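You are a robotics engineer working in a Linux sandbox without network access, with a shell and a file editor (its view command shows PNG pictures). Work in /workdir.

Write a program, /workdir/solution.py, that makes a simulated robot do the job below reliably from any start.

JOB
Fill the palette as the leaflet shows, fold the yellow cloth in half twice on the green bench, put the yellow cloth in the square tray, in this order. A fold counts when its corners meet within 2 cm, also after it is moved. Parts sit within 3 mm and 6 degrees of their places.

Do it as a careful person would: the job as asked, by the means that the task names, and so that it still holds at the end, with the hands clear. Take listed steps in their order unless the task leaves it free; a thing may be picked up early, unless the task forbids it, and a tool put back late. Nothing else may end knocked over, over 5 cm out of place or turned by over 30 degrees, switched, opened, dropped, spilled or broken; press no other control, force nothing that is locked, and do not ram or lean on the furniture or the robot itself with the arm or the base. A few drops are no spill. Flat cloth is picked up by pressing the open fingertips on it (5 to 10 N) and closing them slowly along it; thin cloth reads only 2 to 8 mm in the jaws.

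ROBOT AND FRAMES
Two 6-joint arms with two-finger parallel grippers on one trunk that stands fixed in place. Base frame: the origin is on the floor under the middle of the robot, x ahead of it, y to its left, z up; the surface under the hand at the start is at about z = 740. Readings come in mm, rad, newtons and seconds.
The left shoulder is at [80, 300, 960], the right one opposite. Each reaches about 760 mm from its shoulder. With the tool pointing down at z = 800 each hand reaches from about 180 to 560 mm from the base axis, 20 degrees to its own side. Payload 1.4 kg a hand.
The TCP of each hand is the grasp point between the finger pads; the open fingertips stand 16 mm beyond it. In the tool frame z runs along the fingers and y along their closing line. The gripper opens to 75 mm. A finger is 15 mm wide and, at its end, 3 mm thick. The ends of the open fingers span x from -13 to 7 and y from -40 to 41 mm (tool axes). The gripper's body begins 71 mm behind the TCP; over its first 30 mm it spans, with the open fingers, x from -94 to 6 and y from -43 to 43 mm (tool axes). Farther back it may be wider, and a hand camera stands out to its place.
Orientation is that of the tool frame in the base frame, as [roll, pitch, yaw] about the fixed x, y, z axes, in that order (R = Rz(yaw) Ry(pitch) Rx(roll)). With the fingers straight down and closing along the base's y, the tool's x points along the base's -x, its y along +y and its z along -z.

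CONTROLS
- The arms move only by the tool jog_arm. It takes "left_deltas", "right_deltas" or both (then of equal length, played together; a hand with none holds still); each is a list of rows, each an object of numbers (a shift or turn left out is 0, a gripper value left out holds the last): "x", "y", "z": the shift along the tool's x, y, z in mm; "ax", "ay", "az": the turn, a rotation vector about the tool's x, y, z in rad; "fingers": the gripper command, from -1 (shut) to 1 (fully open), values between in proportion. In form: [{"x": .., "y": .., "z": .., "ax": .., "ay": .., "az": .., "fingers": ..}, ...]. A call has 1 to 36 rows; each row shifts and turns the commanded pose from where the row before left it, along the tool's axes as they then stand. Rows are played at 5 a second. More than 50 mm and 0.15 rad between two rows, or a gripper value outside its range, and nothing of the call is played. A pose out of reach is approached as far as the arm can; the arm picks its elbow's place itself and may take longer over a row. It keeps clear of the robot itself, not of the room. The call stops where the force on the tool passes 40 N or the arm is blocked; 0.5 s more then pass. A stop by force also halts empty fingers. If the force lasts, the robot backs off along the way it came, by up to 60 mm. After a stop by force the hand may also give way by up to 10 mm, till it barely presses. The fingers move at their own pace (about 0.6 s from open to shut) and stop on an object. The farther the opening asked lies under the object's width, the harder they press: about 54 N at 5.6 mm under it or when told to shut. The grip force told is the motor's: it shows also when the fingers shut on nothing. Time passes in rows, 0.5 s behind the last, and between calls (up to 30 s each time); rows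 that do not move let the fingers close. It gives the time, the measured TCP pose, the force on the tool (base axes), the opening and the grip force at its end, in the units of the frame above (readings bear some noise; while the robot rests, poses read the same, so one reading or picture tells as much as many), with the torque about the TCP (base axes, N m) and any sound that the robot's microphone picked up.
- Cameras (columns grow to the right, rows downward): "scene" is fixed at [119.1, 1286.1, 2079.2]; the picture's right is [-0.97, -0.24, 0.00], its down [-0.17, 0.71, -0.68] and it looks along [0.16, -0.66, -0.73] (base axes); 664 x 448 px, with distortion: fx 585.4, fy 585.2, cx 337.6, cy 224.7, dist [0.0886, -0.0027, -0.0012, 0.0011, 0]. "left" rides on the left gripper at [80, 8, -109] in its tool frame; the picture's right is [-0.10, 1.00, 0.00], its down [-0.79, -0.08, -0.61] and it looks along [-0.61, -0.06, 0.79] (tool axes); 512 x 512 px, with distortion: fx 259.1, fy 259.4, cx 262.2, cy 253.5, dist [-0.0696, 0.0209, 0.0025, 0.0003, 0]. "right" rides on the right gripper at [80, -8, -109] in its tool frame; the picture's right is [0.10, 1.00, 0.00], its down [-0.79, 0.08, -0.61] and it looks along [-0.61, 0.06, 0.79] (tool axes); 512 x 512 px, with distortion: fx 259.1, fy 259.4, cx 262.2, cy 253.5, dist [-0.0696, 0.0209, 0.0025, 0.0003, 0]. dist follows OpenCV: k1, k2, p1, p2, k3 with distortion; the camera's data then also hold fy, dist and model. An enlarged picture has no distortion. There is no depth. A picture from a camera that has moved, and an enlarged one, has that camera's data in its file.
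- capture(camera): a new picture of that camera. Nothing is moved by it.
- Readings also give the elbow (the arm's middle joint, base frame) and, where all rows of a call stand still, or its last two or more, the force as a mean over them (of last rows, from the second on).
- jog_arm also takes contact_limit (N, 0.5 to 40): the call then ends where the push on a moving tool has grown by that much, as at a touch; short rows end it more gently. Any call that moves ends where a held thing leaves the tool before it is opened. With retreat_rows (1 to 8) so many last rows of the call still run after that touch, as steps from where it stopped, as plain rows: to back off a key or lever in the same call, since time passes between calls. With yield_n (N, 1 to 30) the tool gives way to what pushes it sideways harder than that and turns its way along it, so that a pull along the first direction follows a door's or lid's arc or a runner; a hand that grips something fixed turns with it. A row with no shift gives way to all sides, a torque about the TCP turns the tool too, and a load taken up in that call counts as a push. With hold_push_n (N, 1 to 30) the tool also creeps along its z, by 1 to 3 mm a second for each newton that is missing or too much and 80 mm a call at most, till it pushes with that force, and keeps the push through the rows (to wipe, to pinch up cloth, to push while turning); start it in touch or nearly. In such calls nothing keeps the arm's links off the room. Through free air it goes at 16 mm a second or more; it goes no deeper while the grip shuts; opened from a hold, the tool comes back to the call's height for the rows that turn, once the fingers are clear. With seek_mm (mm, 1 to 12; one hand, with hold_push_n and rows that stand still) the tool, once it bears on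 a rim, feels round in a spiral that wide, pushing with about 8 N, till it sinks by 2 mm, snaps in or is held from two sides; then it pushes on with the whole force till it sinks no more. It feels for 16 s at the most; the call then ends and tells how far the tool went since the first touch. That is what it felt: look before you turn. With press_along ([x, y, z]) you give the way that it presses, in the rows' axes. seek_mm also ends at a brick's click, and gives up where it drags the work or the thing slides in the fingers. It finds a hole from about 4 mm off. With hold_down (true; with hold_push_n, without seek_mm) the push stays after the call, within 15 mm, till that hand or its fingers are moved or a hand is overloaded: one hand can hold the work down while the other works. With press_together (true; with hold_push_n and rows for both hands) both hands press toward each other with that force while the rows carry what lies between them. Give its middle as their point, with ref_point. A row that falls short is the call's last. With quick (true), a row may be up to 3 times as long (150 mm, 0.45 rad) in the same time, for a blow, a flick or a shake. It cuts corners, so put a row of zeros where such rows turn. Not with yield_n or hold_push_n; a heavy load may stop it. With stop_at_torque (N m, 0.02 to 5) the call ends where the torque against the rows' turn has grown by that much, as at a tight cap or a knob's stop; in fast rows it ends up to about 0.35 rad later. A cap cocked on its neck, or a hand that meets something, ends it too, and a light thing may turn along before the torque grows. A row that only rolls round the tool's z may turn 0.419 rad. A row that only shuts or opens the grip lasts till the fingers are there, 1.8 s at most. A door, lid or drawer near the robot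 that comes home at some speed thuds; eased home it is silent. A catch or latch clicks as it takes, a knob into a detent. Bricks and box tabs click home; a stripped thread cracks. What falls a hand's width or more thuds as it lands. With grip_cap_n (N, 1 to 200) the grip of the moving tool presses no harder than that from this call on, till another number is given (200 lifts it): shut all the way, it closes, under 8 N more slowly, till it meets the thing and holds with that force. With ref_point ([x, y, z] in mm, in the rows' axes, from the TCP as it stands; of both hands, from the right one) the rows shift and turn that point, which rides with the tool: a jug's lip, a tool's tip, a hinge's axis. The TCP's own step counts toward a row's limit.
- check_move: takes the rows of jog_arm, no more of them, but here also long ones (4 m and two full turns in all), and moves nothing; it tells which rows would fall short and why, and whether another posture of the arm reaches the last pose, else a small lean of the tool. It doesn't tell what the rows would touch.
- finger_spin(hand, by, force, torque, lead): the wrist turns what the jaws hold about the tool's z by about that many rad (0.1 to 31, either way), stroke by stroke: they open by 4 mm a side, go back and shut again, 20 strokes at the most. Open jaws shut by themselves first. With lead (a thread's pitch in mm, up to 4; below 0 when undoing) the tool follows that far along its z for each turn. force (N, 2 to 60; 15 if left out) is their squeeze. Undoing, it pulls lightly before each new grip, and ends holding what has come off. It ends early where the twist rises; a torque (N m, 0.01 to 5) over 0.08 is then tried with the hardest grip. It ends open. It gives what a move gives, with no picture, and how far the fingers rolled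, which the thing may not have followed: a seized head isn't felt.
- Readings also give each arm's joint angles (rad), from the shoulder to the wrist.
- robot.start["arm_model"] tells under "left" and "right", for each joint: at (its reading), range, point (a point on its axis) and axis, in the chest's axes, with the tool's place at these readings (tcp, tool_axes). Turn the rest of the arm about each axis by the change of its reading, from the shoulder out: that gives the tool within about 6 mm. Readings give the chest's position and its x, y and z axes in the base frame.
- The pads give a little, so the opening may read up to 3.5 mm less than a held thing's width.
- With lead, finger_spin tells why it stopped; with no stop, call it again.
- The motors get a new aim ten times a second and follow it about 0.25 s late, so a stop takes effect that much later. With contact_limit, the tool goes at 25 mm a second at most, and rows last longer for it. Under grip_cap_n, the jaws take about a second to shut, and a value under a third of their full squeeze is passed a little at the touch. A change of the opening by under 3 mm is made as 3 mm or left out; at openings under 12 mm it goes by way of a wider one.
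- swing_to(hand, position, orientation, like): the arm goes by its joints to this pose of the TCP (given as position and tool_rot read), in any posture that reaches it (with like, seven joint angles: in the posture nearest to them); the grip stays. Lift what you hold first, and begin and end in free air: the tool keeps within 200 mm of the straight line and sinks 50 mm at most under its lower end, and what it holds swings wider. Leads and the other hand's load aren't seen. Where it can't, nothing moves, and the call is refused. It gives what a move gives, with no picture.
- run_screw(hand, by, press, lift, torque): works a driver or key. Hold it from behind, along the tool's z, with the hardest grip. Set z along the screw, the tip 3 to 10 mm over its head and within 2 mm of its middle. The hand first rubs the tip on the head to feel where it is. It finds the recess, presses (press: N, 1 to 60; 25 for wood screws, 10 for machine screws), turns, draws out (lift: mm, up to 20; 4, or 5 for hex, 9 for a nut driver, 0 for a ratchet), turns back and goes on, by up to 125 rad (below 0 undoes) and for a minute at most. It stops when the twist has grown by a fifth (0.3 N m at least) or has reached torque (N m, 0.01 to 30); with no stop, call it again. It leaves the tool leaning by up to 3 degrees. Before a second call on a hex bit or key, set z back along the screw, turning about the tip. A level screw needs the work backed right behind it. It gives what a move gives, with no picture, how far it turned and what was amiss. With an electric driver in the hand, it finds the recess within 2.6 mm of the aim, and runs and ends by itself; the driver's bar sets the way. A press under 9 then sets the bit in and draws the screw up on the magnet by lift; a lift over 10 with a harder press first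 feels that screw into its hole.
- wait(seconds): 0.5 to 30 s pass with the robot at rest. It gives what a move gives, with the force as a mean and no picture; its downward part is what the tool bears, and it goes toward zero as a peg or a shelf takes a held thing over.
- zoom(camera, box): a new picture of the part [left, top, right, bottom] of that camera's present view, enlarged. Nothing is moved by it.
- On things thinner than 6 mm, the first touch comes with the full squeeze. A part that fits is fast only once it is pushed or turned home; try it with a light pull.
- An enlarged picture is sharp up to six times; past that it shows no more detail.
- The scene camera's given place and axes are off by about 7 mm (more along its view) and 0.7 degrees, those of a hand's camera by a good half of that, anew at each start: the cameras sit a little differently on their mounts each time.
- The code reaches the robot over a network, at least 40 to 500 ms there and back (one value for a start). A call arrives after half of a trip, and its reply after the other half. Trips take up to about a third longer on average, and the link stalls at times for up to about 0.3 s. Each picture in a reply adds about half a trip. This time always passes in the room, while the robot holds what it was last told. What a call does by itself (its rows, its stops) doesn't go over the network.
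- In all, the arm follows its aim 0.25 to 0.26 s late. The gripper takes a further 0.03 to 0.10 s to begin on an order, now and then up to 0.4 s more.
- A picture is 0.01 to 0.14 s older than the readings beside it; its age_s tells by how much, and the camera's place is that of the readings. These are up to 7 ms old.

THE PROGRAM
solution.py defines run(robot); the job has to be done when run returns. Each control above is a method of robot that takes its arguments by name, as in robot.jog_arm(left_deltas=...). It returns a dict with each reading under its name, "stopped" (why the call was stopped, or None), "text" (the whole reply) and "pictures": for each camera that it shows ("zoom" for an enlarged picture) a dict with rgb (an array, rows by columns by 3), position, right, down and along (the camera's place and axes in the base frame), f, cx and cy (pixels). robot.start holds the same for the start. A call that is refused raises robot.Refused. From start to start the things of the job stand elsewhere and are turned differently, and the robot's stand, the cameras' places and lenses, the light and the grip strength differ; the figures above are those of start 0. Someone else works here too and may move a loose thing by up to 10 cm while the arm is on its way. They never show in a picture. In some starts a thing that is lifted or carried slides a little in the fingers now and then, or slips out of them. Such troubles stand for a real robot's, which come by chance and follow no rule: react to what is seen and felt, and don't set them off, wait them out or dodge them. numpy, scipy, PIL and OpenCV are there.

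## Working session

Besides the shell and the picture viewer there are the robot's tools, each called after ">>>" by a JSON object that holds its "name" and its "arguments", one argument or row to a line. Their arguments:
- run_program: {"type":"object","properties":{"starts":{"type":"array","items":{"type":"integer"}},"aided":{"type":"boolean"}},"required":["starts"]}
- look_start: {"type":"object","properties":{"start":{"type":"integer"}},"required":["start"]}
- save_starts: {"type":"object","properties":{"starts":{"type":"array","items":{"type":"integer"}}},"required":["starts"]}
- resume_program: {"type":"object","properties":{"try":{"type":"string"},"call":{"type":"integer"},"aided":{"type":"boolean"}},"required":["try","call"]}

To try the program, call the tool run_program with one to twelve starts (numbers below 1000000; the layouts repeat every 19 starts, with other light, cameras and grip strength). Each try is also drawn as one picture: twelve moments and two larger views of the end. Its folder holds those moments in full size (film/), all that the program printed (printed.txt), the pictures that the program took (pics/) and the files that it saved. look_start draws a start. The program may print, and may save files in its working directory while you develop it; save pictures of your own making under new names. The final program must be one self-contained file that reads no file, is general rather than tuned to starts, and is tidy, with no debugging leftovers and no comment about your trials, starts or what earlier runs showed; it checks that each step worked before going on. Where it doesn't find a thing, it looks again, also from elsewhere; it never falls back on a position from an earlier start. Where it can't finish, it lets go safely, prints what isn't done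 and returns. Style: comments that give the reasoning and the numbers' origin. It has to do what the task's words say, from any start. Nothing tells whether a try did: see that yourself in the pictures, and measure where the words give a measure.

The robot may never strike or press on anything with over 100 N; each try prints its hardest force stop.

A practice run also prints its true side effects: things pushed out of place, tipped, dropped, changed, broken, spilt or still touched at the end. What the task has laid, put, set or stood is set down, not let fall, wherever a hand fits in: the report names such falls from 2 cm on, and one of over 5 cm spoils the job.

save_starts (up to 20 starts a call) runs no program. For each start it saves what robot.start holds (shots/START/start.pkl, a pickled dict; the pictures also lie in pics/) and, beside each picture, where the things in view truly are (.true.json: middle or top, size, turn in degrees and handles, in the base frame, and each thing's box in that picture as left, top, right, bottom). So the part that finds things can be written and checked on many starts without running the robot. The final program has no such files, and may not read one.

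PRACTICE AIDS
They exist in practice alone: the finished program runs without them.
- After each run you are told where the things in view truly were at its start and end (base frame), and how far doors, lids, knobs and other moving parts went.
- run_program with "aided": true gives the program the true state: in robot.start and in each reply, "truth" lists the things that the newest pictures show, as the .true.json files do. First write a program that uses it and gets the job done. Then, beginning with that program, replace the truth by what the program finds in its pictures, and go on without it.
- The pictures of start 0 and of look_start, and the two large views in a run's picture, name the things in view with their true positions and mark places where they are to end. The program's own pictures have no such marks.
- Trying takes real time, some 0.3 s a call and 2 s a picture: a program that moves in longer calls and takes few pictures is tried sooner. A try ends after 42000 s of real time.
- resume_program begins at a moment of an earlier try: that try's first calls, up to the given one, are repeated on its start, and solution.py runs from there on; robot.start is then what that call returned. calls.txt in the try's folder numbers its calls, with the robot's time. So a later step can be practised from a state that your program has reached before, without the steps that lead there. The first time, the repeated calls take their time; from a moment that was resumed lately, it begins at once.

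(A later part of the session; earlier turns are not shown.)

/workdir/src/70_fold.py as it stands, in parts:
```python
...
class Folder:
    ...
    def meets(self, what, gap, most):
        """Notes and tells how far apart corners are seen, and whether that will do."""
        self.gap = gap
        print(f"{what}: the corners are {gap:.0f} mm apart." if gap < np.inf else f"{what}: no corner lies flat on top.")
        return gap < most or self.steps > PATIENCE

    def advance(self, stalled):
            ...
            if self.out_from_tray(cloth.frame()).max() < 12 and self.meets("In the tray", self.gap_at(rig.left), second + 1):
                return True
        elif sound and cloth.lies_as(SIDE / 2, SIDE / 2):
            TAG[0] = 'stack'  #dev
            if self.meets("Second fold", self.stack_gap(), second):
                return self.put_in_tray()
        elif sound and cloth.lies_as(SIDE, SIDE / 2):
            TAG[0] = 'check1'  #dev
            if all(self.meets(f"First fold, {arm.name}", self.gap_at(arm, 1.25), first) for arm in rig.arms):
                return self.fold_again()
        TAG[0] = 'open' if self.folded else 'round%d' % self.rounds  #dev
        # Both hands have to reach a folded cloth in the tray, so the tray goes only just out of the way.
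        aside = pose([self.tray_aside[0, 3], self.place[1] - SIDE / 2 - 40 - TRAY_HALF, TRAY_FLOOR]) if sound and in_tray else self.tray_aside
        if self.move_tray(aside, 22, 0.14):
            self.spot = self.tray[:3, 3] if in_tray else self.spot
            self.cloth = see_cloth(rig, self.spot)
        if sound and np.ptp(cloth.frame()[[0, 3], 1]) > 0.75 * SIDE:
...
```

```bash
cd /workdir && for s in 2 6 9 10 14 19 21 25 28 38 44 47; do echo "== $s"; grep -E "^  TOP|^  top|^  pinch|TROUBLE|^bared" runs/063_start$s/notes.txt | awk '/^  pinch/{p=$0; next} /^  TOP/{print p; print; next} {print}' | cut -c1-250; done
```

```text
== 2
  top [290.  233.  745.5] last [293.5 253.3 745.5] False log 50
  pinch right slid [ 10.5 -17.1   1.6] w 2.1 2.1 lean 0.49 yaw 29 held [ 4.5 11.  12.6]
  TOP right step -1.5 w 2.1 inset [ -3.5 -20.4] moved [[3, -4, 0], [2, -2, 0], [0, -3, 0], [29, -26, 4]] in tool [[22, 27, 18], [33, 30, 12], [9, 59, 21], [4, 11, 13]]
bared L1 [298, 218, 741] 2-1 [-12, -5, 0] | L4 [377, 62, 771] 3-4 [-83, 189, -25] d [13, 208] top 795.0 log 52
  top [294.5 249.  745.5] last [294.5 250.3 745.5] False log 53
  pinch left slid [ -1.6 -24.5   1.7] w 0.0 0.0 lean 0.0 yaw -5 held [21.8  2.3 33. ]
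  TOP left step -1.5 w 0.0 inset [ 0.  -1.4] moved [[0, -1, 0], [0, 0, 0], [0, 0, 0], [0, 0, 0]] in tool [[22, 2, 33], [33, -3, 33], [29, 36, 30], [-71, -142, -9]]
  pinch left slid [ -1.7 -24.9   1.8] w 2.3 2.3 lean 0.0 yaw -5 held [14.4 19.4 11.1]
  TOP left step -0.5 w 2.3 inset [ 0.  -1.4] moved [[-3, 0, 2], [-2, 0, 0], [11, -23, 17], [0, 0, 0]] in tool [[23, 6, 30], [34, 1, 32], [14, 19, 11], [-74, -139, -11]]
  top [335.6 199.5 745.5] last [315.8 193.6 745.5] False log 88
  pinch right slid [ 10.1 -17.2   0.8] w 6.3 3.4 lean 0.42 yaw 25 held [ -0.1  -0.3 -10.2]
  TOP right step -1.5 w 3.4 inset [19.8  5.9] moved [[4, -4, 0], [5, -4, 6], [22, -24, -2], [32, -39, 29]] in tool [[43, 39, 11], [33, 43, 8], [25, 15, 9], [0, 0, -10]]
bared L1 [319, 186, 741] 2-1 [6, 7, 6] | L4 [463, 42, 799] 3-4 [-17, -1, -31] d [11, 35] top 804.0 log 90
  top [326.1 190.  745.5] last [316.8 187.6 745.5] False log 91
  pinch left slid [  4.3 -23.6   0.9] w 2.5 2.5 lean 0.0 yaw 8 held [24.8  7.6  7.3]
  TOP left step -1.5 w 2.5 inset [9.3 2.4] moved [[0, -8, 0], [12, -32, 18], [0, 1, 1], [0, -1, 0]] in tool [[40, 25, 33], [25, 8, 7], [-67, -124, -9], [-84, -125, -39]]
== 6
  top [ 305.3 -191.4  745.5] last [ 303.4 -186.4  745.5] False log 83
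  pinch right slid [  0.3 -20.5  -4.3] w 4.0 4.0 lean 0.0 yaw 2 held [ 17.8  -2.9 -19.6]
  TOP right step -1.5 w 4.0 inset [ 1.9 -5. ] moved [[-6, -11, 0], [-5, -11, 0], [3, -26, 12], [10, -44, 41]] in tool [[30, 11, 28], [27, 15, 28], [23, 14, 16], [18, -3, -20]]
bared L1 [298, -215, 746] 2-1 [3, 3, 1] | L4 [417, -367, 803] 3-4 [-16, 34, -16] d [4, 41] top 844.0 log 85
  top [ 303.3 -218.4  745.5] last [ 299.9 -220.9  745.5] False log 86
TROUBLE the hand can't get at the cloth [('advance', 2647), ('g', 2755), ('open_up', 2449)]
  top [ 298.7 -234.   745.5] last [ 291.4 -205.4  745.5] False log 171
  pinch right slid [  2.  -22.    0.2] w 2.1 2.1 lean 0.0 yaw 9 held [25.9 22.1 19.3]
  TOP right step -1.5 w 2.1 inset [  7.3 -28.6] moved [[-1, 0, 0], [0, 0, 0], [0, 1, -1], [10, -17, -16]] in tool [[23, 58, 33], [25, 62, 31], [28, 58, 17], [26, 22, 19]]
bared L1 [281, -202, 746] 2 [-2, 3, 2] 3 [-4, -2, 12] 4 [102, -165, 29] max 199 top 825.0 log 173
== 9
  top [ 299.4 -207.9  745.5] last [ 298.  -190.5  745.5] False log 75
  pinch right slid [  1. -21.  -0.] w 6.8 3.1 lean 0.0 yaw 2 held [ 31.7   1.3 -16.7]
  TOP right step -1.5 w 3.1 inset [  1.4 -17.5] moved [[1, -7, 4], [2, -7, 5], [19, -18, 8], [1, -42, 33]] in tool [[26, 40, 25], [27, 44, 24], [9, 33, 17], [32, 1, -17]]
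bared L1 [297, -206, 751] 2 [-1, 3, 2] 3 [77, -125, 36] 4 [81, -168, 35] max 192 top 831.0 log 77
  top [ 301.9 -212.9  745.5] last [ 301.  -214.5  745.5] False log 78
  pinch left slid [ -1.3 -16.4   7.9] w 27.9 2.5 lean 0.63 yaw -15 held [37.  -6.3 -1. ]
  TOP left step -1.5 w 2.5 inset [0.9 1.5] moved [[-4, -2, 0], [-3, -21, -4], [0, 0, 0], [0, 1, 0]] in tool [[39, 9, -5], [37, -6, -1], [-72, -88, 32], [-84, -127, 40]]
  top [ 292.8 -224.4  745.5] last [ 298.5 -200.3  745.5] False log 149
  pinch right slid [  3.9 -21.    0.7] w 7.4 3.1 lean 0.0 yaw 8 held [ 5.6 17.7  4.5]
  TOP right step -1.5 w 3.1 inset [ -5.7 -24.1] moved [[-1, -5, 4], [-3, -4, 2], [20, -37, 15], [6, -35, 33]] in tool [[25, 42, 21], [6, 42, 27], [6, 18, 5], [28, 3, -14]]
bared L1 [290, -212, 759] 2 [18, 5, -9] 3 [103, -140, 28] 4 [104, -156, 35] max 191 top 821.0 log 151
  top [ 309.3 -225.9  745.5] last [ 303.5 -217.3  745.5] False log 152
  pinch left slid [ -7.4 -23.6   7.5] w 3.7 1.6 lean 0.63 yaw -26 held [ 36.5  15.3 -13.4]
  TOP left step -1.5 w 1.6 inset [ 5.8 -8.6] moved [[-1, -3, 4], [-9, -3, 11], [1, 0, 0], [0, -1, 0]] in tool [[40, 7, -20], [36, 15, -13], [-100, -71, 52], [-110, -85, 50]]
== 10
  top [ 325.5 -206.   745.5] last [ 313.9 -199.7  745.5] False log 81
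  pinch right slid [  3.3 -23.8  -4. ] w 3.2 3.2 lean 0.0 yaw 8 held [18.2 27.1 18.4]
  TOP right step -1.5 w 3.2 inset [11.6 -6.3] moved [[-3, -6, 3], [-3, -5, 2], [18, -20, 0], [3, -28, 31]] in tool [[41, 39, 26], [35, 42, 27], [18, 27, 18], [32, 22, -15]]
bared L1 [306, -202, 749] 2-1 [5, 4, 0] | L4 [388, -409, 781] 3-4 [-7, 48, 8] d [6, 49] top 830.0 log 83
  top [ 314.5 -205.5  745.5] last [ 314.4 -205.2  745.5] False log 84
  pinch left slid [  1.2 -17.8   5.8] w 29.6 2.0 lean 0.7 yaw -9 held [34.2 10.8 -6.6]
  TOP left step -1.5 w 2.0 inset [ 0.1 -0.3] moved [[0, 8, 6], [-1, -8, 3], [0, 0, -1], [1, 0, 0]] in tool [[37, 22, -12], [34, 11, -7], [-67, -128, 23], [-76, -174, 36]]
TROUBLE the jaws don't catch the cloth [('advance', 2651), ('g', 2755), ('spread', 2250), ('<genexpr>', 2250), ('take', 2140), ('catch', 2129)]
TROUBLE the cloth isn't where it was [('advance', 2651), ('g', 2755), ('spread', 2250), ('<genexpr>', 2250), ('take', 2140), ('catch', 2107)]
  top [282.6 167.7 745.5] last [282.8 168.3 745.5] False log 160
  top [ 306.5 -113.5  745.5] last [ 311.9 -129.3  745.5] False log 161
  pinch left slid [25.2 -0.4  2.8] w 2.0 2.0 lean 0.0 yaw -85 held [ 17.  -19.   13.5]
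  TOP left step -1.5 w 2.0 inset [-0.2 -0.5] moved [[6, -4, 0], [17, -8, 19], [-5, 5, -2], [-1, 1, 1]] in tool [[36, -2, 31], [17, -19, 13], [-258, -40, 17], [-271, -31, 31]]
  pinch right slid [22.   3.7 -0.1] w 2.4 2.2 lean 0.28 yaw 95 held [20.5 11.5 -1.4]
  TOP right step -1.5 w 2.2 inset [-5.5 15.8] moved [[-1, -1, 0], [0, 0, 1], [24, 13, 7], [3, 6, -1]] in tool [[-243, -5, 104], [-232, 12, 81], [20, 12, -1], [43, 23, 16]]
== 14
TROUBLE the hand fell short [('advance', 2651), ('g', 2755), ('spread', 2251), ('hang_and_lay', 2259), ('g', 2755), ('fold_once', 2364), ('iron', 999), ('move', 320), ('move_both', 317)]
  top [300.1 208.  745.5] last [300.1 207.9 745.5] False log 36
  top [307.3 -96.  745.5] last [278.9 -97.  745.5] False log 37
  pinch left slid [22.6 -3.1  2.2] w 2.7 2.7 lean 0.0 yaw -93 held [ 8.  -0.5 -3.5]
  TOP left step -1.5 w 2.7 inset [-0.   0.1] moved [[24, -24, 22], [29, -27, 23], [-4, 6, 0], [-4, 5, 0]] in tool [[12, -1, 2], [8, 0, -3], [-270, -22, 28], [-271, -34, 33]]
  pinch right slid [17.7 -0.2  0.7] w 2.3 2.3 lean 0.28 yaw 87 held [33.6 10.1 21.3]
  TOP right step -1.5 w 2.3 inset [28.4  1. ] moved [[0, 0, 0], [0, 0, 0], [32, -5, -2], [2, 0, 0]] in tool [[-248, 22, 74], [-245, 21, 68], [34, 10, 21], [32, 53, 27]]
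TROUBLE the cloth isn't where it was [('advance', 2651), ('g', 2755), ('spread', 2250), ('<genexpr>', 2250), ('take', 2140), ('catch', 2107)]
TROUBLE the cloth isn't where it was [('advance', 2651), ('g', 2755), ('spread', 2250), ('<genexpr>', 2250), ('take', 2140), ('catch', 2107)]
  top [ 325.  -216.2  745.5] last [ 308.6 -188.2  745.5] False log 143
  pinch right slid [  1.6 -17.5  -2.5] w 3.4 3.4 lean 0.0 yaw 4 held [40.3 31.3 10.6]
  TOP right step -1.5 w 3.4 inset [ 16.4 -28. ] moved [[2, -3, 2], [2, -3, 3], [2, -12, 2], [4, -10, 2]] in tool [[41, 55, 30], [41, 58, 25], [40, 31, 11], [42, 33, 6]]
bared L1 [299, -212, 748] 2-1 [-1, 3, 3] | L4 [404, -379, 800] 3-4 [0, 9, -4] d [4, 10] top 836.0 log 145
  top [ 309.5 -220.7  745.5] last [ 311.1 -218.7  745.5] False log 146
  pinch left slid [ -1.2 -11.6   7.1] w 38.4 2.3 lean 0.63 yaw -13 held [ 41.8   0.6 -11.1]
  TOP left step -1.5 w 2.3 inset [-1.6 -2. ] moved [[3, -5, 7], [2, -2, 14], [-1, 0, -1], [-1, 0, 0]] in tool [[42, 1, -11], [38, 6, -21], [-91, -126, 35], [-95, -134, 33]]
TROUBLE the cloth isn't where it was [('advance', 2651), ('g', 2755), ('spread', 2250), ('<genexpr>', 2250), ('take', 2140), ('catch', 2107)]
== 19
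  top [ 305.6 -206.8  745.5] last [ 306.6 -195.9  745.5] False log 81
  pinch right slid [ -0.7 -22.6  -2.6] w 4.8 2.2 lean 0.0 yaw -1 held [25.   7.4 12.1]
  TOP right step -1.5 w 2.2 inset [ -1.  -10.9] moved [[-2, -2, 0], [-2, -2, 0], [-1, -2, 0], [0, -32, 6]] in tool [[20, 36, 30], [21, 41, 25], [25, 44, 23], [25, 7, 12]]
bared L1 [306, -194, 747] 2-1 [0, 4, 6] | L4 [390, -374, 771] 3-4 [-87, 186, -15] d [7, 206] top 826.0 log 83
  top [ 310.6 -199.3  745.5] last [ 309.6 -198.9  745.5] False log 84
  pinch left slid [ -5.4 -18.5   6.8] w 20.4 4.2 lean 0.56 yaw -18 held [ 20.9  14.1 -10.8]
  TOP left step -1.5 w 4.2 inset [ 1.  -0.4] moved [[4, -4, -1], [3, -8, 5], [15, -8, 14], [0, 0, 0]] in tool [[40, 8, 5], [34, 9, -5], [21, 14, -11], [-89, -132, 48]]
TROUBLE the cloth isn't where it was [('advance', 2651), ('g', 2755), ('spread', 2250), ('<genexpr>', 2250), ('take', 2140), ('catch', 2107)]
== 21
  top [308.3 208.  745.5] last [298.1 222.9 745.5] False log 49
  pinch right slid [  6.5 -19.5   0.6] w 2.1 2.1 lean 0.49 yaw 20 held [25.8 12.7  4. ]
  TOP right step -1.5 w 2.1 inset [ 10.1 -14.9] moved [[-2, -4, 2], [-2, -4, 0], [-2, -3, 0], [9, -22, -1]] in tool [[48, 17, -2], [45, 25, 0], [35, 48, 7], [26, 13, 4]]
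bared L1 [291, 187, 744] 2-1 [1, 10, 1] | L4 [441, 75, 774] 3-4 [-144, 147, -29] d [10, 208] top 801.0 log 51
  top [298.3 219.5 745.5] last [297.6 220.4 745.5] False log 52
  pinch left slid [ 11.1 -24.5   1.6] w 0.0 0.0 lean 0.0 yaw 20 held [41.9 12.4 27.7]
  TOP left step -1.5 w 0.0 inset [ 0.6 -0.9] moved [[2, -1, 1], [2, -1, 1], [2, -1, 0], [1, 0, 1]] in tool [[46, 3, 28], [42, 12, 28], [29, 34, 30], [-57, -149, -14]]
  pinch left slid [  9.3 -22.1   2.2] w 1.8 1.8 lean 0.0 yaw 20 held [11.4 26.5 11.8]
  TOP left step -0.5 w 1.8 inset [ 0.6 -0.9] moved [[2, -2, 2], [3, -4, 7], [23, -4, 18], [0, 0, 1]] in tool [[48, 3, 26], [43, 10, 21], [11, 26, 12], [-55, -146, -15]]
  top [305.  220.1 745.5] last [303.1 222.6 745.5] False log 73
  top [306.  -68.7 745.5] last [292.6 -89.6 745.5] False log 74
  pinch left slid [23.4 -3.8  2.1] w 2.9 2.9 lean 0.0 yaw -91 held [31.9 -1.  12.6]
  TOP left step -1.5 w 2.9 inset [ 2.  -2.4] moved [[4, -1, 2], [28, -1, 17], [0, 0, 0], [0, 0, 1]] in tool [[31, -24, 33], [32, -1, 13], [-268, -19, 9], [-279, -32, 30]]
  pinch right slid [18.9 -1.   0.5] w 2.3 2.3 lean 0.28 yaw 89 held [ 18.1  -3.4 -14.4]
  TOP right step -1.5 w 2.3 inset [13.4 21. ] moved [[0, 0, 0], [1, 0, 0], [34, 12, 13], [5, -1, -3]] in tool [[-245, 35, 104], [-252, 10, 85], [18, -3, -14], [53, 37, 16]]
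== 25
TROUBLE the cloth isn't where it was [('advance', 2651), ('g', 2755), ('spread', 2250), ('<genexpr>', 2250), ('take', 2140), ('catch', 2107)]
  top [ 287.9 -230.4  745.5] last [ 289.5 -211.5  745.5] False log 87
  pinch right slid [ -2.2 -23.6  -4.5] w 4.1 4.1 lean 0.0 yaw 0 held [28.2 -2.3  3.4]
  TOP right step -1.5 w 4.1 inset [ -1.6 -18.9] moved [[-4, -5, 0], [-5, -5, 1], [13, -26, 10], [-3, -47, 17]] in tool [[21, 35, 32], [21, 36, 30], [9, 30, 16], [28, -2, 3]]
bared L1 [286, -221, 747] 2-1 [0, 1, 2] | L4 [379, -398, 778] 3-4 [-15, 27, 20] d [2, 37] top 824.0 log 89
  top [ 295.9 -230.9  745.5] last [ 295.5 -228.5  745.5] False log 90
  pinch left slid [ -7.1 -13.4   9.4] w 22.9 2.2 lean 0.56 yaw -34 held [46.8 -1.8 -8.1]
  TOP left step -1.5 w 2.2 inset [ 0.4 -2.4] moved [[-3, 0, -1], [-4, -2, 5], [-1, 0, -1], [0, 0, 0]] in tool [[51, -1, -1], [47, -2, -8], [-106, -77, 34], [-119, -92, 64]]
  top [330.6 189.5 745.5] last [321.1 190.  745.5] False log 161
  top [ 307.9 -107.4  745.5] last [ 309.5 -116.3  745.5] False log 162
  pinch left slid [22.  -0.1  3.3] w 2.6 2.6 lean 0.07 yaw -89 held [ 28.7 -27.1  10.6]
  TOP left step -1.5 w 2.6 inset [ 9.4 -0.4] moved [[11, 0, 0], [11, 2, 18], [-1, 1, 0], [-1, 1, -1]] in tool [[29, -27, 11], [41, -4, 7], [-262, -43, 47], [-272, -42, 46]]
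  pinch right slid [20.6  2.  -1.1] w 2.6 2.6 lean 0.14 yaw 91 held [27.1  5.3  5.8]
  TOP right step -1.5 w 2.6 inset [-1.6  8.9] moved [[0, -1, 0], [0, 0, 0], [25, 5, 18], [-1, 0, 1]] in tool [[-256, 13, 51], [-271, -10, 50], [27, 5, 6], [43, 29, 21]]
== 28
  top [ 290.8 -219.7  745.5] last [ 291.5 -228.5  745.5] False log 75
  pinch right slid [  5.7 -22.2   0.1] w 2.2 2.2 lean 0.0 yaw 12 held [11.6 -0.9 -9.4]
  TOP right step -1.5 w 2.2 inset [-0.8  8.8] moved [[-1, -1, 0], [0, -1, 0], [24, -22, 21], [17, -39, 12]] in tool [[32, 10, 29], [33, 11, 27], [12, -1, -9], [22, -19, -6]]
bared L1 [278, -213, 746] 2 [-1, 2, 1] 3 [128, -128, 45] 4 [153, -119, 32] max 198 top 813.0 log 77
  top [ 296.3 -217.2  745.5] last [ 296.  -218.   745.5] False log 78
TROUBLE the hand can't get at the cloth [('advance', 2647), ('g', 2755), ('open_up', 2449)]
  top [284.  201.9 745.5] last [257.1 200.9 745.5] False log 146
  top [ 290.3 -105.4  745.5] last [ 295.7 -110.2  745.5] False log 147
  pinch left slid [19.5  1.   3.3] w 0.0 0.0 lean 0.0 yaw -84 held [ 35.9 -11.   32.4]
  TOP left step -1.5 w 0.0 inset [26.8  0.9] moved [[17, 7, 2], [24, 5, -1], [-3, 6, 0], [-2, 5, 0]] in tool [[34, -39, 32], [36, -11, 32], [-271, -56, 36], [-278, -51, 35]]
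  pinch left slid [20.7  1.3  4.4] w 4.0 3.7 lean 0.0 yaw -84 held [27.3 -4.7 15.9]
  TOP left step -0.5 w 3.7 inset [26.8  0.9] moved [[35, 8, -3], [28, 1, 16], [-8, 16, 1], [-8, 16, 1]] in tool [[31, -24, 34], [27, -5, 16], [-261, -84, 35], [-267, -79, 33]]
  pinch right slid [21.4  3.2  1.7] w 0.0 0.0 lean 0.21 yaw 96 held [30.8 19.5 23.7]
  TOP right step -1.5 w 0.0 inset [-5.4  4.8] moved [[1, 0, 0], [1, 0, 0], [-2, 1, -2], [0, 1, 0]] in tool [[-262, -36, 80], [-261, -55, 60], [25, 26, 29], [31, 20, 24]]
  pinch right slid [25.6  6.   2.3] w 1.8 1.8 lean 0.28 yaw 96 held [7.  0.4 5.8]
  TOP right step -0.5 w 1.8 inset [-5.4  4.8] moved [[0, 0, 0], [0, 0, 0], [25, 24, 22], [10, -1, 4]] in tool [[-247, -37, 97], [-249, -56, 78], [7, 0, 6], [40, 9, 13]]
== 38
  top [ 299.1 -227.   745.5] last [ 300.7 -205.4  745.5] False log 83
  pinch right slid [  3.8 -21.9  -2.4] w 2.2 2.2 lean 0.0 yaw 5 held [ -1.9  -1.7 -10.9]
  TOP right step -1.5 w 2.2 inset [ -1.7 -21.5] moved [[-3, -6, 1], [-3, -6, 1], [-1, -6, 2], [33, -42, 27]] in tool [[26, 42, 28], [24, 47, 26], [25, 48, 21], [-2, -2, -11]]
bared L1 [292, -209, 749] 2-1 [1, 5, 2] | L4 [410, -382, 809] 3-4 [-118, 178, -52] d [5, 220] top 809.0 log 85
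  top [ 301.6 -216.5  745.5] last [ 298.2 -210.9  745.5] False log 86
  pinch left slid [-10.7 -19.7   8.6] w 2.4 2.4 lean 0.56 yaw -29 held [ 13.1  -8.1 -11.7]
  TOP left step -1.5 w 2.4 inset [ 3.3 -5.5] moved [[-2, -1, 1], [-3, -1, 2], [2, -31, 18], [0, 0, 0]] in tool [[41, 10, 2], [41, 15, -2], [13, -8, -12], [-152, -80, 51]]
  top [269.7 152.9 745.5] last [275.  171.6 745.5] False log 131
  pinch right slid [  4.4 -16.6   1.2] w 2.8 2.8 lean 0.14 yaw 10 held [  8.3  -1.6 -11.4]
  TOP right step -1.5 w 2.8 inset [ -5.2 -18.6] moved [[-2, -8, 0], [-2, -5, 0], [-1, -8, 0], [26, -34, 32]] in tool [[10, 34, 29], [27, 22, 26], [25, 40, 28], [8, -2, -11]]
bared L1 [290, 160, 741] 2-1 [-15, -14, 0] | L4 [395, -4, 799] 3-4 [-121, 168, -58] d [21, 215] top 805.0 log 133
  top [274.2 165.4 745.5] last [273.5 165.1 745.5] False log 134
  pinch left slid [  5.2 -24.3   3. ] w 2.6 2.6 lean 0.0 yaw 10 held [27.6  5.3 23.8]
  TOP left step -1.5 w 2.6 inset [0.8 0.4] moved [[1, -2, 0], [1, -3, 0], [9, -26, 8], [0, 0, 0]] in tool [[16, 23, 33], [34, 11, 32], [28, 5, 24], [-58, -149, -40]]
== 44
TROUBLE the cloth isn't where it was [('advance', 2635), ('g', 2755), ('fold_again', 2525), ('plough', 2485)]
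  top [ 293.6 -215.1  745.5] last [ 294.8 -198.5  745.5] False log 93
  pinch right slid [  0.2 -19.4  -3.7] w 2.5 2.5 lean 0.0 yaw 9 held [ 11.1  -1.7 -18.6]
  TOP right step -1.5 w 2.5 inset [ -1.2 -16.6] moved [[-3, -10, 0], [-4, -10, 0], [0, -9, -1], [17, -33, 22]] in tool [[14, 28, 31], [15, 29, 29], [25, 36, 13], [11, -2, -19]]
bared L1 [292, -208, 746] 2-1 [0, 0, 2] | L4 [404, -370, 801] 3-4 [-123, 166, -36] d [2, 210] top 811.0 log 95
  top [ 298.6 -209.1  745.5] last [ 298.8 -208.5  745.5] False log 96
  pinch left slid [ -3.7 -17.3   9.3] w 23.0 2.3 lean 0.49 yaw -25 held [32.7 12.  -9. ]
  TOP left step -1.5 w 2.3 inset [-0.2 -0.6] moved [[5, -1, 0], [5, 1, -1], [14, 4, 1], [1, 0, 0]] in tool [[38, 4, 11], [38, 5, 10], [33, 12, -9], [-136, -95, 42]]
  top [287.9 174.7 745.5] last [259.6 178.8 745.5] False log 124
  top [ 304.5 -126.3  745.5] last [ 303.4 -130.6  745.5] False log 125
  pinch left slid [19.5  1.3  3.1] w 3.5 3.5 lean 0.14 yaw -82 held [26.9  4.7 12. ]
  TOP left step -1.5 w 3.5 inset [28.3 -4.1] moved [[9, -1, 0], [44, 0, 14], [-5, 5, -2], [-2, 3, 0]] in tool [[36, -48, 31], [27, 5, 12], [-264, -58, 68], [-268, -57, 69]]
  pinch right slid [20.4  4.1 -1.5] w 4.3 4.3 lean 0.0 yaw 98 held [25.8 10.4  9.8]
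  TOP right step -1.5 w 4.3 inset [1.1 4.3] moved [[-6, -8, 0], [1, 0, 0], [21, 7, 16], [13, 12, 9]] in tool [[-266, 27, 32], [-266, -33, 11], [26, 10, 10], [24, 17, 17]]
== 47
  top [ 284.7 -194.4  745.5] last [ 285.9 -179.3  745.5] False log 75
  pinch right slid [  3.9 -19.4  -0.7] w 8.1 7.8 lean 0.0 yaw 8 held [19.5 11.4 -4.7]
  TOP right step -1.5 w 7.8 inset [ -1.2 -15.1] moved [[-3, -3, 3], [-2, -3, 4], [19, -14, 13], [14, -24, 20]] in tool [[29, 30, 27], [30, 32, 24], [11, 31, 6], [19, 11, -5]]
bared L1 [278, -198, 752] 2 [-2, 2, 2] 3 [102, -107, 41] 4 [106, -131, 29] max 173 top 831.0 log 77
  top [ 291.2 -206.4  745.5] last [ 291.4 -201.3  745.5] False log 78
TROUBLE the hand can't get at the cloth [('advance', 2647), ('g', 2755), ('open_up', 2449)]
```

```bash
cd /workdir && diff src_061/70_fold.py src/70_fold.py | grep -A3 -B3 -E "far \* |pitch" | head -80; for s in 100 101 102 103 104 105 106 107 108 109 110 111; do echo "== $s"; grep -E "fold|tray|opened|Not done|job is" runs/061_start$s/printed.txt | cut -c1-100 | tr '\n' '|' | sed 's/the corners are //g; s/ mm apart.//g; s/First fold, //g'; echo; done; cat exp/endgap.py
```

```text
<         site = self.take_top(right, frame[3 if twice else 0], ONE_LAYER - 0.2)
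<         if twice:
<             # Turned back along the diagonal, the top corner lays bare the next one. The hand leans away, to make room.
<             rig.move(right, *[right.within_reach(on_tips(site + share * (far * 70 - way * 110) + UP * up, hand_down(1.1, lean)))
<                               for share, up, lean in ((0.4, 60, 0.45), (1, 60, 0.85))], step=18)
<             report('  bared'); scene_at(rig, site + [60, -60, 0], 400)  #dev
<         self.take_top(left, frame[3], ONE_LAYER - 0.2)
--
>             return self.fetch()
>         # Turned back along the diagonal, the top corner lays bare the next one. The hand leans away, to make room.
>         site = tips_of(right.pose) - UP * 22
>         rig.move(right, *[right.within_reach(on_tips(site + share * (far * 80 - way * 120) + UP * up, hand_down(yaw, lean)))
>                           for share, up, yaw, lean in ((0.4, 60, 0.6, 0.45), (1, 50, 1.3, 0.85))], step=18)
>         say('bared'); scene_at(rig, site + [60, -60, 0], 400)  #dev
>         if not self.take({left: self.top_hold(left, np.pi / 4, 3, 4)}):
>             raise Disturbed("the hand can't get at the cloth")
591,592c638,639
<         holds = {left: way * (corner @ way + 8) - far * (corner @ far - 3)}
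<         holds[right] = far * (holds[left] @ far + span) - way * 45
---
>         holds = {left: way * (corner @ way + 16) - far * (corner @ far - 3)}
>         holds[right] = far * (holds[left] @ far + span) - way * 37
647c694,695
<         self.plough(arm, frame[0], far * 70, way, 2.0, FOLD)
---
>         along, pitch = VARIANT()  #dev
>         self.plough(arm, frame[0], far * along, way, 2.0, FOLD)
652,653c700,702
<         rig.move(arm, *[self.sideways(arm, start + share * inside + UP * up, way, 0.8) for share, up in
<                         ((-0.03, 24), (0.03, 42), (0.12, 58), (0.45, 58), (0.8, 50), (0.92, 40), (1, 24))], step=16)
---
>         for share, up in ((-0.03, 26), (0.03, 42), (0.12, 58), (0.3, 58), (0.45, 58), (0.62, 54), (0.8, 50), (0.92, 40), (1, 26)):
>             rig.move(arm, self.sideways(arm, start + share * inside + UP * up, way, pitch), step=16)
>             report('   drag %.2f' % share)  #dev
694c743,746
<         if sound:
== 100
left: 6|right: 14|Second fold: 11|In the tray: 14|The job is done.|
== 101
left: 6|right: 12|Second fold: 14|In the tray: 34|The cloth is opened up again.|left: 6|right: 12|Second fold: 14|In the tray: 13|The job is done.|
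== 102
left: 7|right: 18|Second fold: 14|In the tray: 29|The cloth is opened up again.|left: 5|right: 16|Second fold: 16|In the tray: 24|The cloth is opened up again.|left: 17|right: 1|Second fold: 15|In the tray: 17|The job is done.|
== 103
left: 9|right: 6|Second fold: 10|In the tray: 10|The job is done.|
== 104
left: 0|right: 7|Second fold: 26|The cloth is opened up again.|left: 1|right: 27|The cloth is opened up again.|left: 12|right: 22|The cloth is opened up again.|left: 3|right: 1|Second fold: 17|In the tray: 22|The cloth is opened up again.|left: 35|The cloth is opened up again.|left: 8|right: 15|Second fold: 12|In the tray: 0|The job is done.|
== 105
left: 1|right: 34|The cloth is opened up again.|left: 10|right: 13|Second fold: 2|In the tray: 3|The job is done.|
== 106
left: 10|right: 37|The cloth is opened up again.|left: 4|right: 9|Second fold: 19|The cloth is opened up again.|left: 0|right: 2|Second fold: 18|In the tray: 16|The job is done.|
== 107
left: 8|right: 13|Second fold: 13|In the tray: 4|The job is done.|
== 108
left: 9|right: 15|Second fold: 16|In the tray: 22|The cloth is opened up again.|left: 20|The cloth is opened up again.|left: 1|right: 12|Second fold: 23|The cloth is opened up again.|left: 1|right: 6|Second fold: 28|The cloth is opened up again.|left: 7|right: 69|The cloth is opened up again.|left: 1|right: 18|left: 0|right: 42|The cloth is opened up again.|left: 15|right: 18|Second fold: 17|In the tray: 12|The job is done.|
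== 109
left: 9|right: 15|Second fold: 14|In the tray: 24|The cloth is opened up again.|left: 7|right: 6|Second fold: 21|The cloth is opened up again.|left: 14|right: 38|The cloth is opened up again.|left: 0|right: 19|Second fold: 19|In the tray: 19|The job is done.|
== 110
left: 4|right: 23|The cloth is opened up again.|left: 36|The cloth is opened up again.|left: 22|The cloth is opened up again.|left: 13|right: 8|Second fold: 16|In the tray: 31|The cloth is opened up again.|left: 36|right: 4|Second fold: 8|In the tray: 25|Not done: fold the cloth twice.|
== 111
left: 16|right: 16|Second fold: 31|The cloth is opened up again.|left: 4|right: 20|Second fold: 17|In the tray: 17|The job is done.|
import sys,re,numpy as np
C={100:[[201.0, -174.0, 748.0], [207.0, -169.0, 749.0], [206.0, -180.0, 758.0], [199.0, -177.0, 746.0]],
101:[[270.0, -61.0, 748.0], [270.0, -58.0, 749.0], [278.0, -65.0, 751.0], [270.0, -62.0, 746.0]],
102:[[228.0, -194.0, 749.0], [229.0, -193.0, 759.0], [211.0, -206.0, 763.0], [224.0, -211.0, 751.0]],
103:[[222.0, -243.0, 751.0], [225.0, -241.0, 752.0], [222.0, -252.0, 762.0], [221.0, -245.0, 746.0]],
104:[[319.0, -182.0, 749.0], [315.0, -198.0, 755.0], [314.0, -194.0, 759.0], [336.0, -185.0, 749.0]],
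105:[[342.0, -200.0, 747.0], [341.0, -194.0, 754.0], [338.0, -194.0, 753.0], [344.0, -194.0, 750.0]],
106:[[222.0, -197.0, 754.0], [214.0, -212.0, 753.0], [219.0, -198.0, 746.0], [222.0, -197.0, 748.0]],
107:[[204.0, -303.0, 747.0], [193.0, -300.0, 749.0], [194.0, -306.0, 758.0], [206.0, -302.0, 746.0]],
108:[[225.0, -86.0, 746.0], [222.0, -92.0, 765.0], [247.0, -91.0, 752.0], [225.0, -97.0, 756.0]],
109:[[272.0, -147.0, 751.0], [269.0, -153.0, 751.0], [264.0, -162.0, 760.0], [264.0, -163.0, 753.0]],
110:[[211.0, -157.0, 746.0], [216.0, -131.0, 746.0], [210.0, -138.0, 758.0], [215.0, -150.0, 756.0]],
111:[[358.0, -145.0, 755.0], [371.0, -150.0, 750.0], [368.0, -144.0, 749.0], [358.0, -160.0, 765.0]]}
for n,c in C.items():
    c=np.array(c); D=np.linalg.norm(c[:,None]-c,axis=2); D2=np.linalg.norm((c[:,None]-c)[...,:2],axis=2)
    print(n,'3D %.1f xy %.1f'%(D.max(),D2.max()),'neigh %.1f'%max(D[i,(i+1)%4] for i in range(4)),'diag %.1f %.1f'%(D[0,2],D[1,3]))
```

```bash
cd /workdir && for r in 056 057 058 059 060; do for s in runs/${r}_start*; do echo "== $s $(grep -E 'fold1|iron2|^ tray|stroke' $s/story.txt 2>/dev/null | head -4 | cut -c1-90| tr '\n' ';')"; done; done
```

```text
== runs/056_start60 
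== runs/056_start61 
== runs/056_start62 
== runs/056_start64 
== runs/056_start65 
== runs/056_start68 
== runs/056_start69 
== runs/056_start70 
== runs/056_start72 
== runs/056_start73 
== runs/056_start75 
== runs/056_start77 
== runs/057_start10 
== runs/057_start14 
== runs/057_start19 
== runs/057_start2 
== runs/057_start21 
== runs/057_start25 
== runs/057_start28 
== runs/057_start38 
== runs/057_start44 
== runs/057_start47 
== runs/057_start6 
== runs/057_start9 
== runs/058_start10  fold1 15,11,-13 | -4,13,2 ch[10/12|22] ch[14/13|22] F2 ; tray -3,-13,-1 | 2,-20,-2 | 3,-34,10 = 35 in[27/32|35] | real 1543;
== runs/058_start14  fold1 0,2,2 | -8,20,-1 ch[5/2|21] ch[10/11|21] F2 ; tray 0,4,1 | -6,-11,1 | -8,-6,0 = 16 in[14/14|16] ;
== runs/058_start19  fold1 1,4,9 | -3,8,-1 ch[6/4|9] ch[9/9|9] F2 ; tray 0,3,2 | -7,0,5 | -9,0,6 = 10 in[1/0|10] | real 1722;
== runs/058_start2  fold1 5,5,3 | 1,17,-3 ch[8/7|17] ch[14/12|17] F2 ; tray 3,2,2 | 9,2,3 | -6,-25,8 = 31 in[27/28|31] ;
== runs/058_start21  fold1 6,5,8 | -1,8,1 ch[8/8|11] ch[39/9|11] F2 ; tray 3,3,3 | -5,2,5 | -4,0,12 = 12 in[7/4|12] ;
== runs/058_start25  fold1 -2,8,1 | -17,12,-3 ch[1/1|21] ch[21/22|21] F2 ; tray -4,5,2 | 4,4,6 | 7,-7,7 = 17 in[17/17|17] | real 1391;
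== runs/058_start28  fold1 1,7,1 | 1,13,2 ch[1/0|13] ch[15/13|13] F2 ; tray -1,2,2 | 7,19,3 | -1,9,5 = 20 in[19/21|20] | real 1702;
== runs/058_start38  fold1 -1,1,3 | -5,8,-1 ch[11/13|9] ch[9/9|9] F2 ! | real 1046;
== runs/058_start44  fold1 5,6,1 | 1,15,1 ch[1/7|15] ch[15/13|15] F2 ; tray -1,2,2 | 8,3,4 | -1,-16,8 = 21 in[20/19|21] | real 1549;
== runs/058_start47  fold1 0,0,2 | -1,8,2 ch[8/2|8] ch[38/8|8] F2 ; tray 1,4,1 | -6,17,1 | -11,2,8 = 18 in[17/17|18] ;
== runs/058_start6  fold1 3,6,1 | -1,17,2 ch[1/1|17] ch[14/14|17] F2 ; tray -1,3,2 | 4,4,3 | 2,-4,9 = 10 in[11/10|10] ;
== runs/058_start9  fold1 0,7,2 | -4,9,1 ch[1/1|9] ch[10/11|9] F2 ; tray 0,6,1 | -5,5,5 | -15,-9,8 = 22 in[20/18|22] | real 1455;
== runs/059_start10  fold1 11,10,-14 | 11,16,28 F2 ;
== runs/059_start14  fold1 3,8,3 | 1,9,2 F2 ;
== runs/059_start19  fold1 2,6,1 | 5,15,11 F2 ;
== runs/059_start2  fold1 3,1,9 | -3,17,1 F2 ;
== runs/059_start21  fold1 9,0,7 | -1,8,2 F2 ;
== runs/059_start25  fold1 1,4,1 | 0,4,0 F2 ;
== runs/059_start28  fold1 5,6,3 | 4,6,2 F2 ;
== runs/059_start38  fold1 2,3,2 | 3,4,1 F2 ;
== runs/059_start44  fold1 -5,-16,0 | 5,22,13 F2 ;
== runs/059_start47  fold1 0,5,2 | 4,9,3 F2 ;
== runs/059_start6  fold1 -2,0,2 | 4,1,2 F2 ;
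== runs/059_start9  fold1 2,3,0 | -4,34,0 F2 ;
== runs/060_start10  fold1 -18,14,9 | 24,7,0 ch[1/0|25] ch[18/17|25] F2 ; iron2 -20,11,3 | -18,1,17 | -21,1,23 = 31 st[16/17|31] T ; tray -7,-11,4 | -1,-21,19 | -7,-25,20 = 32 in[33/31|32] open s s | real 3003;
== runs/060_start14  fold1 47,0,-9 | 5,15,2 ch[34/38|47] open s F1 ; fold1 -3,3,3 | 20,4,2 ch[1/1|20] ch[35/38|20] open s s F1 s s s s s ! s | real 3002;
== runs/060_start19  fold1 4,4,3 | -3,5,0 ch[6/5|6] ch[37/7|6] F2 ; iron2 4,3,1 | -3,4,12 | -2,-14,16 = 23 st[20/18|23] open s s ! s s s s F1 ; fold1 6,-13,2 | 3,-12,3 ch[22/15|14] ch[1/1|14] F2 ; iron2 3,-13,4 | 1,-5,2 | -7,-27,8 = 29 | real 3000;
== runs/060_start2  fold1 5,4,1 | 1,18,2 ch[7/7|18] ch[14/13|18] F2 ; iron2 1,1,2 | 7,-4,8 | 18,3,14 = 23 st[21/20|23] open s F1 ; fold1 2,-6,3 | 7,8,3 ch[8/7|11] ch[26/27|11] open s ! s s ! s ! s fetch s ! s s s ! s s |;
== runs/060_start21  fold1 5,2,-1 | 0,8,-1 ch[5/6|8] ch[7/7|8] F2 ; iron2 4,3,1 | 4,3,5 | 5,-4,7 = 9 st[13/9|9] T ; tray 2,2,1 | 2,2,6 | -1,-8,7 = 12 in[12/29|12] ; fold1 -8,-1,2 | -25,8,8 ch[7/9|27] ch[24/24|27] F2 ;
== runs/060_start25  fold1 2,-4,3 | 2,18,-1 ch[6/5|18] ch[12/15|18] F2 ; iron2 1,-3,2 | 6,-14,3 | 3,-13,5 = 15 st[14/15|15] T ; tray 1,0,3 | 13,-20,4 | 8,-27,4 = 28 in[26/28|28] open s s ! s s s ! s s F1 ; fold1 -1,-3,1 | -1,9,4 ch[6/5|9] ch[10/9|9] F2 ;
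== runs/060_start28  fold1 3,5,2 | 4,5,2 ch[6/6|6] ch[7/25|6] F2 ; iron2 1,6,0 | 8,-12,4 | 9,-10,14 = 22 st[22/22|22] open s s ! s s F1 ; fold1 6,1,17 | -9,8,-3 ch[18/16|18] ch[12/12|18] F2 ; iron2 3,5,10 | 3,-12,3 | 4,-14,5 = 19 st[15/14|19] T ;
== runs/060_start38  fold1 -4,2,2 | 3,3,2 ch[1/1|4] ch[5/4|4] F2 ; iron2 -4,1,2 | -5,2,5 | -9,-8,6 = 13 st[12/11|13] T ; tray -3,1,2 | -5,2,5 | -11,-8,5 = 14 in[15/12|14] ; fold1 19,1,2 | 1,14,-1 ch[24/23|19] ch[20/22|19] F2 ;
== runs/060_start44  fold1 3,1,1 | 0,6,0 ch[3/1|6] ch[6/6|6] F2 ; iron2 2,2,1 | 4,6,5 | 4,-1,7 = 8 st[10/10|8] T ; tray 1,0,2 | 1,1,7 | -8,-14,5 = 17 in[18/17|17] ; fold1 33,10,1 | 1,10,-2 ch[24/22|34] ch[11/9|34] F2 | real 3004;
== runs/060_start47  fold1 1,5,5 | 1,8,2 ch[4/1|8] ch[35/8|8] F2 ; iron2 -2,3,1 | 1,8,6 | 0,-5,9 = 13 st[16/15|13] T ; tray -2,-1,2 | -2,0,6 | -1,-13,9 = 15 in[17/12|15] ;
== runs/060_start6  fold1 3,0,2 | 1,10,10 ch[1/1|14] ch[23/12|14] F2 ; iron2 1,0,2 | 7,12,0 | 3,-7,14 = 23 st[23/21|23] open s s ! s ! s s F1 ; fold1 14,-11,-2 | -26,32,-5 ch[28/14|41] ch[39/39|41] open s s s | real 3001;
== runs/060_start9  fold1 3,-1,8 | 2,15,2 ch[8/5|15] ch[16/12|15] F2 ; iron2 3,3,5 | 4,-6,5 | 6,-7,15 = 17 st[15/13|17] T ; tray 3,2,4 | 6,-8,3 | 7,-7,13 = 16 in[16/10|16] ; fold1 5,7,3 | 28,2,-4 ch[9/9|28] ch[15/16|28] F2 ;
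```

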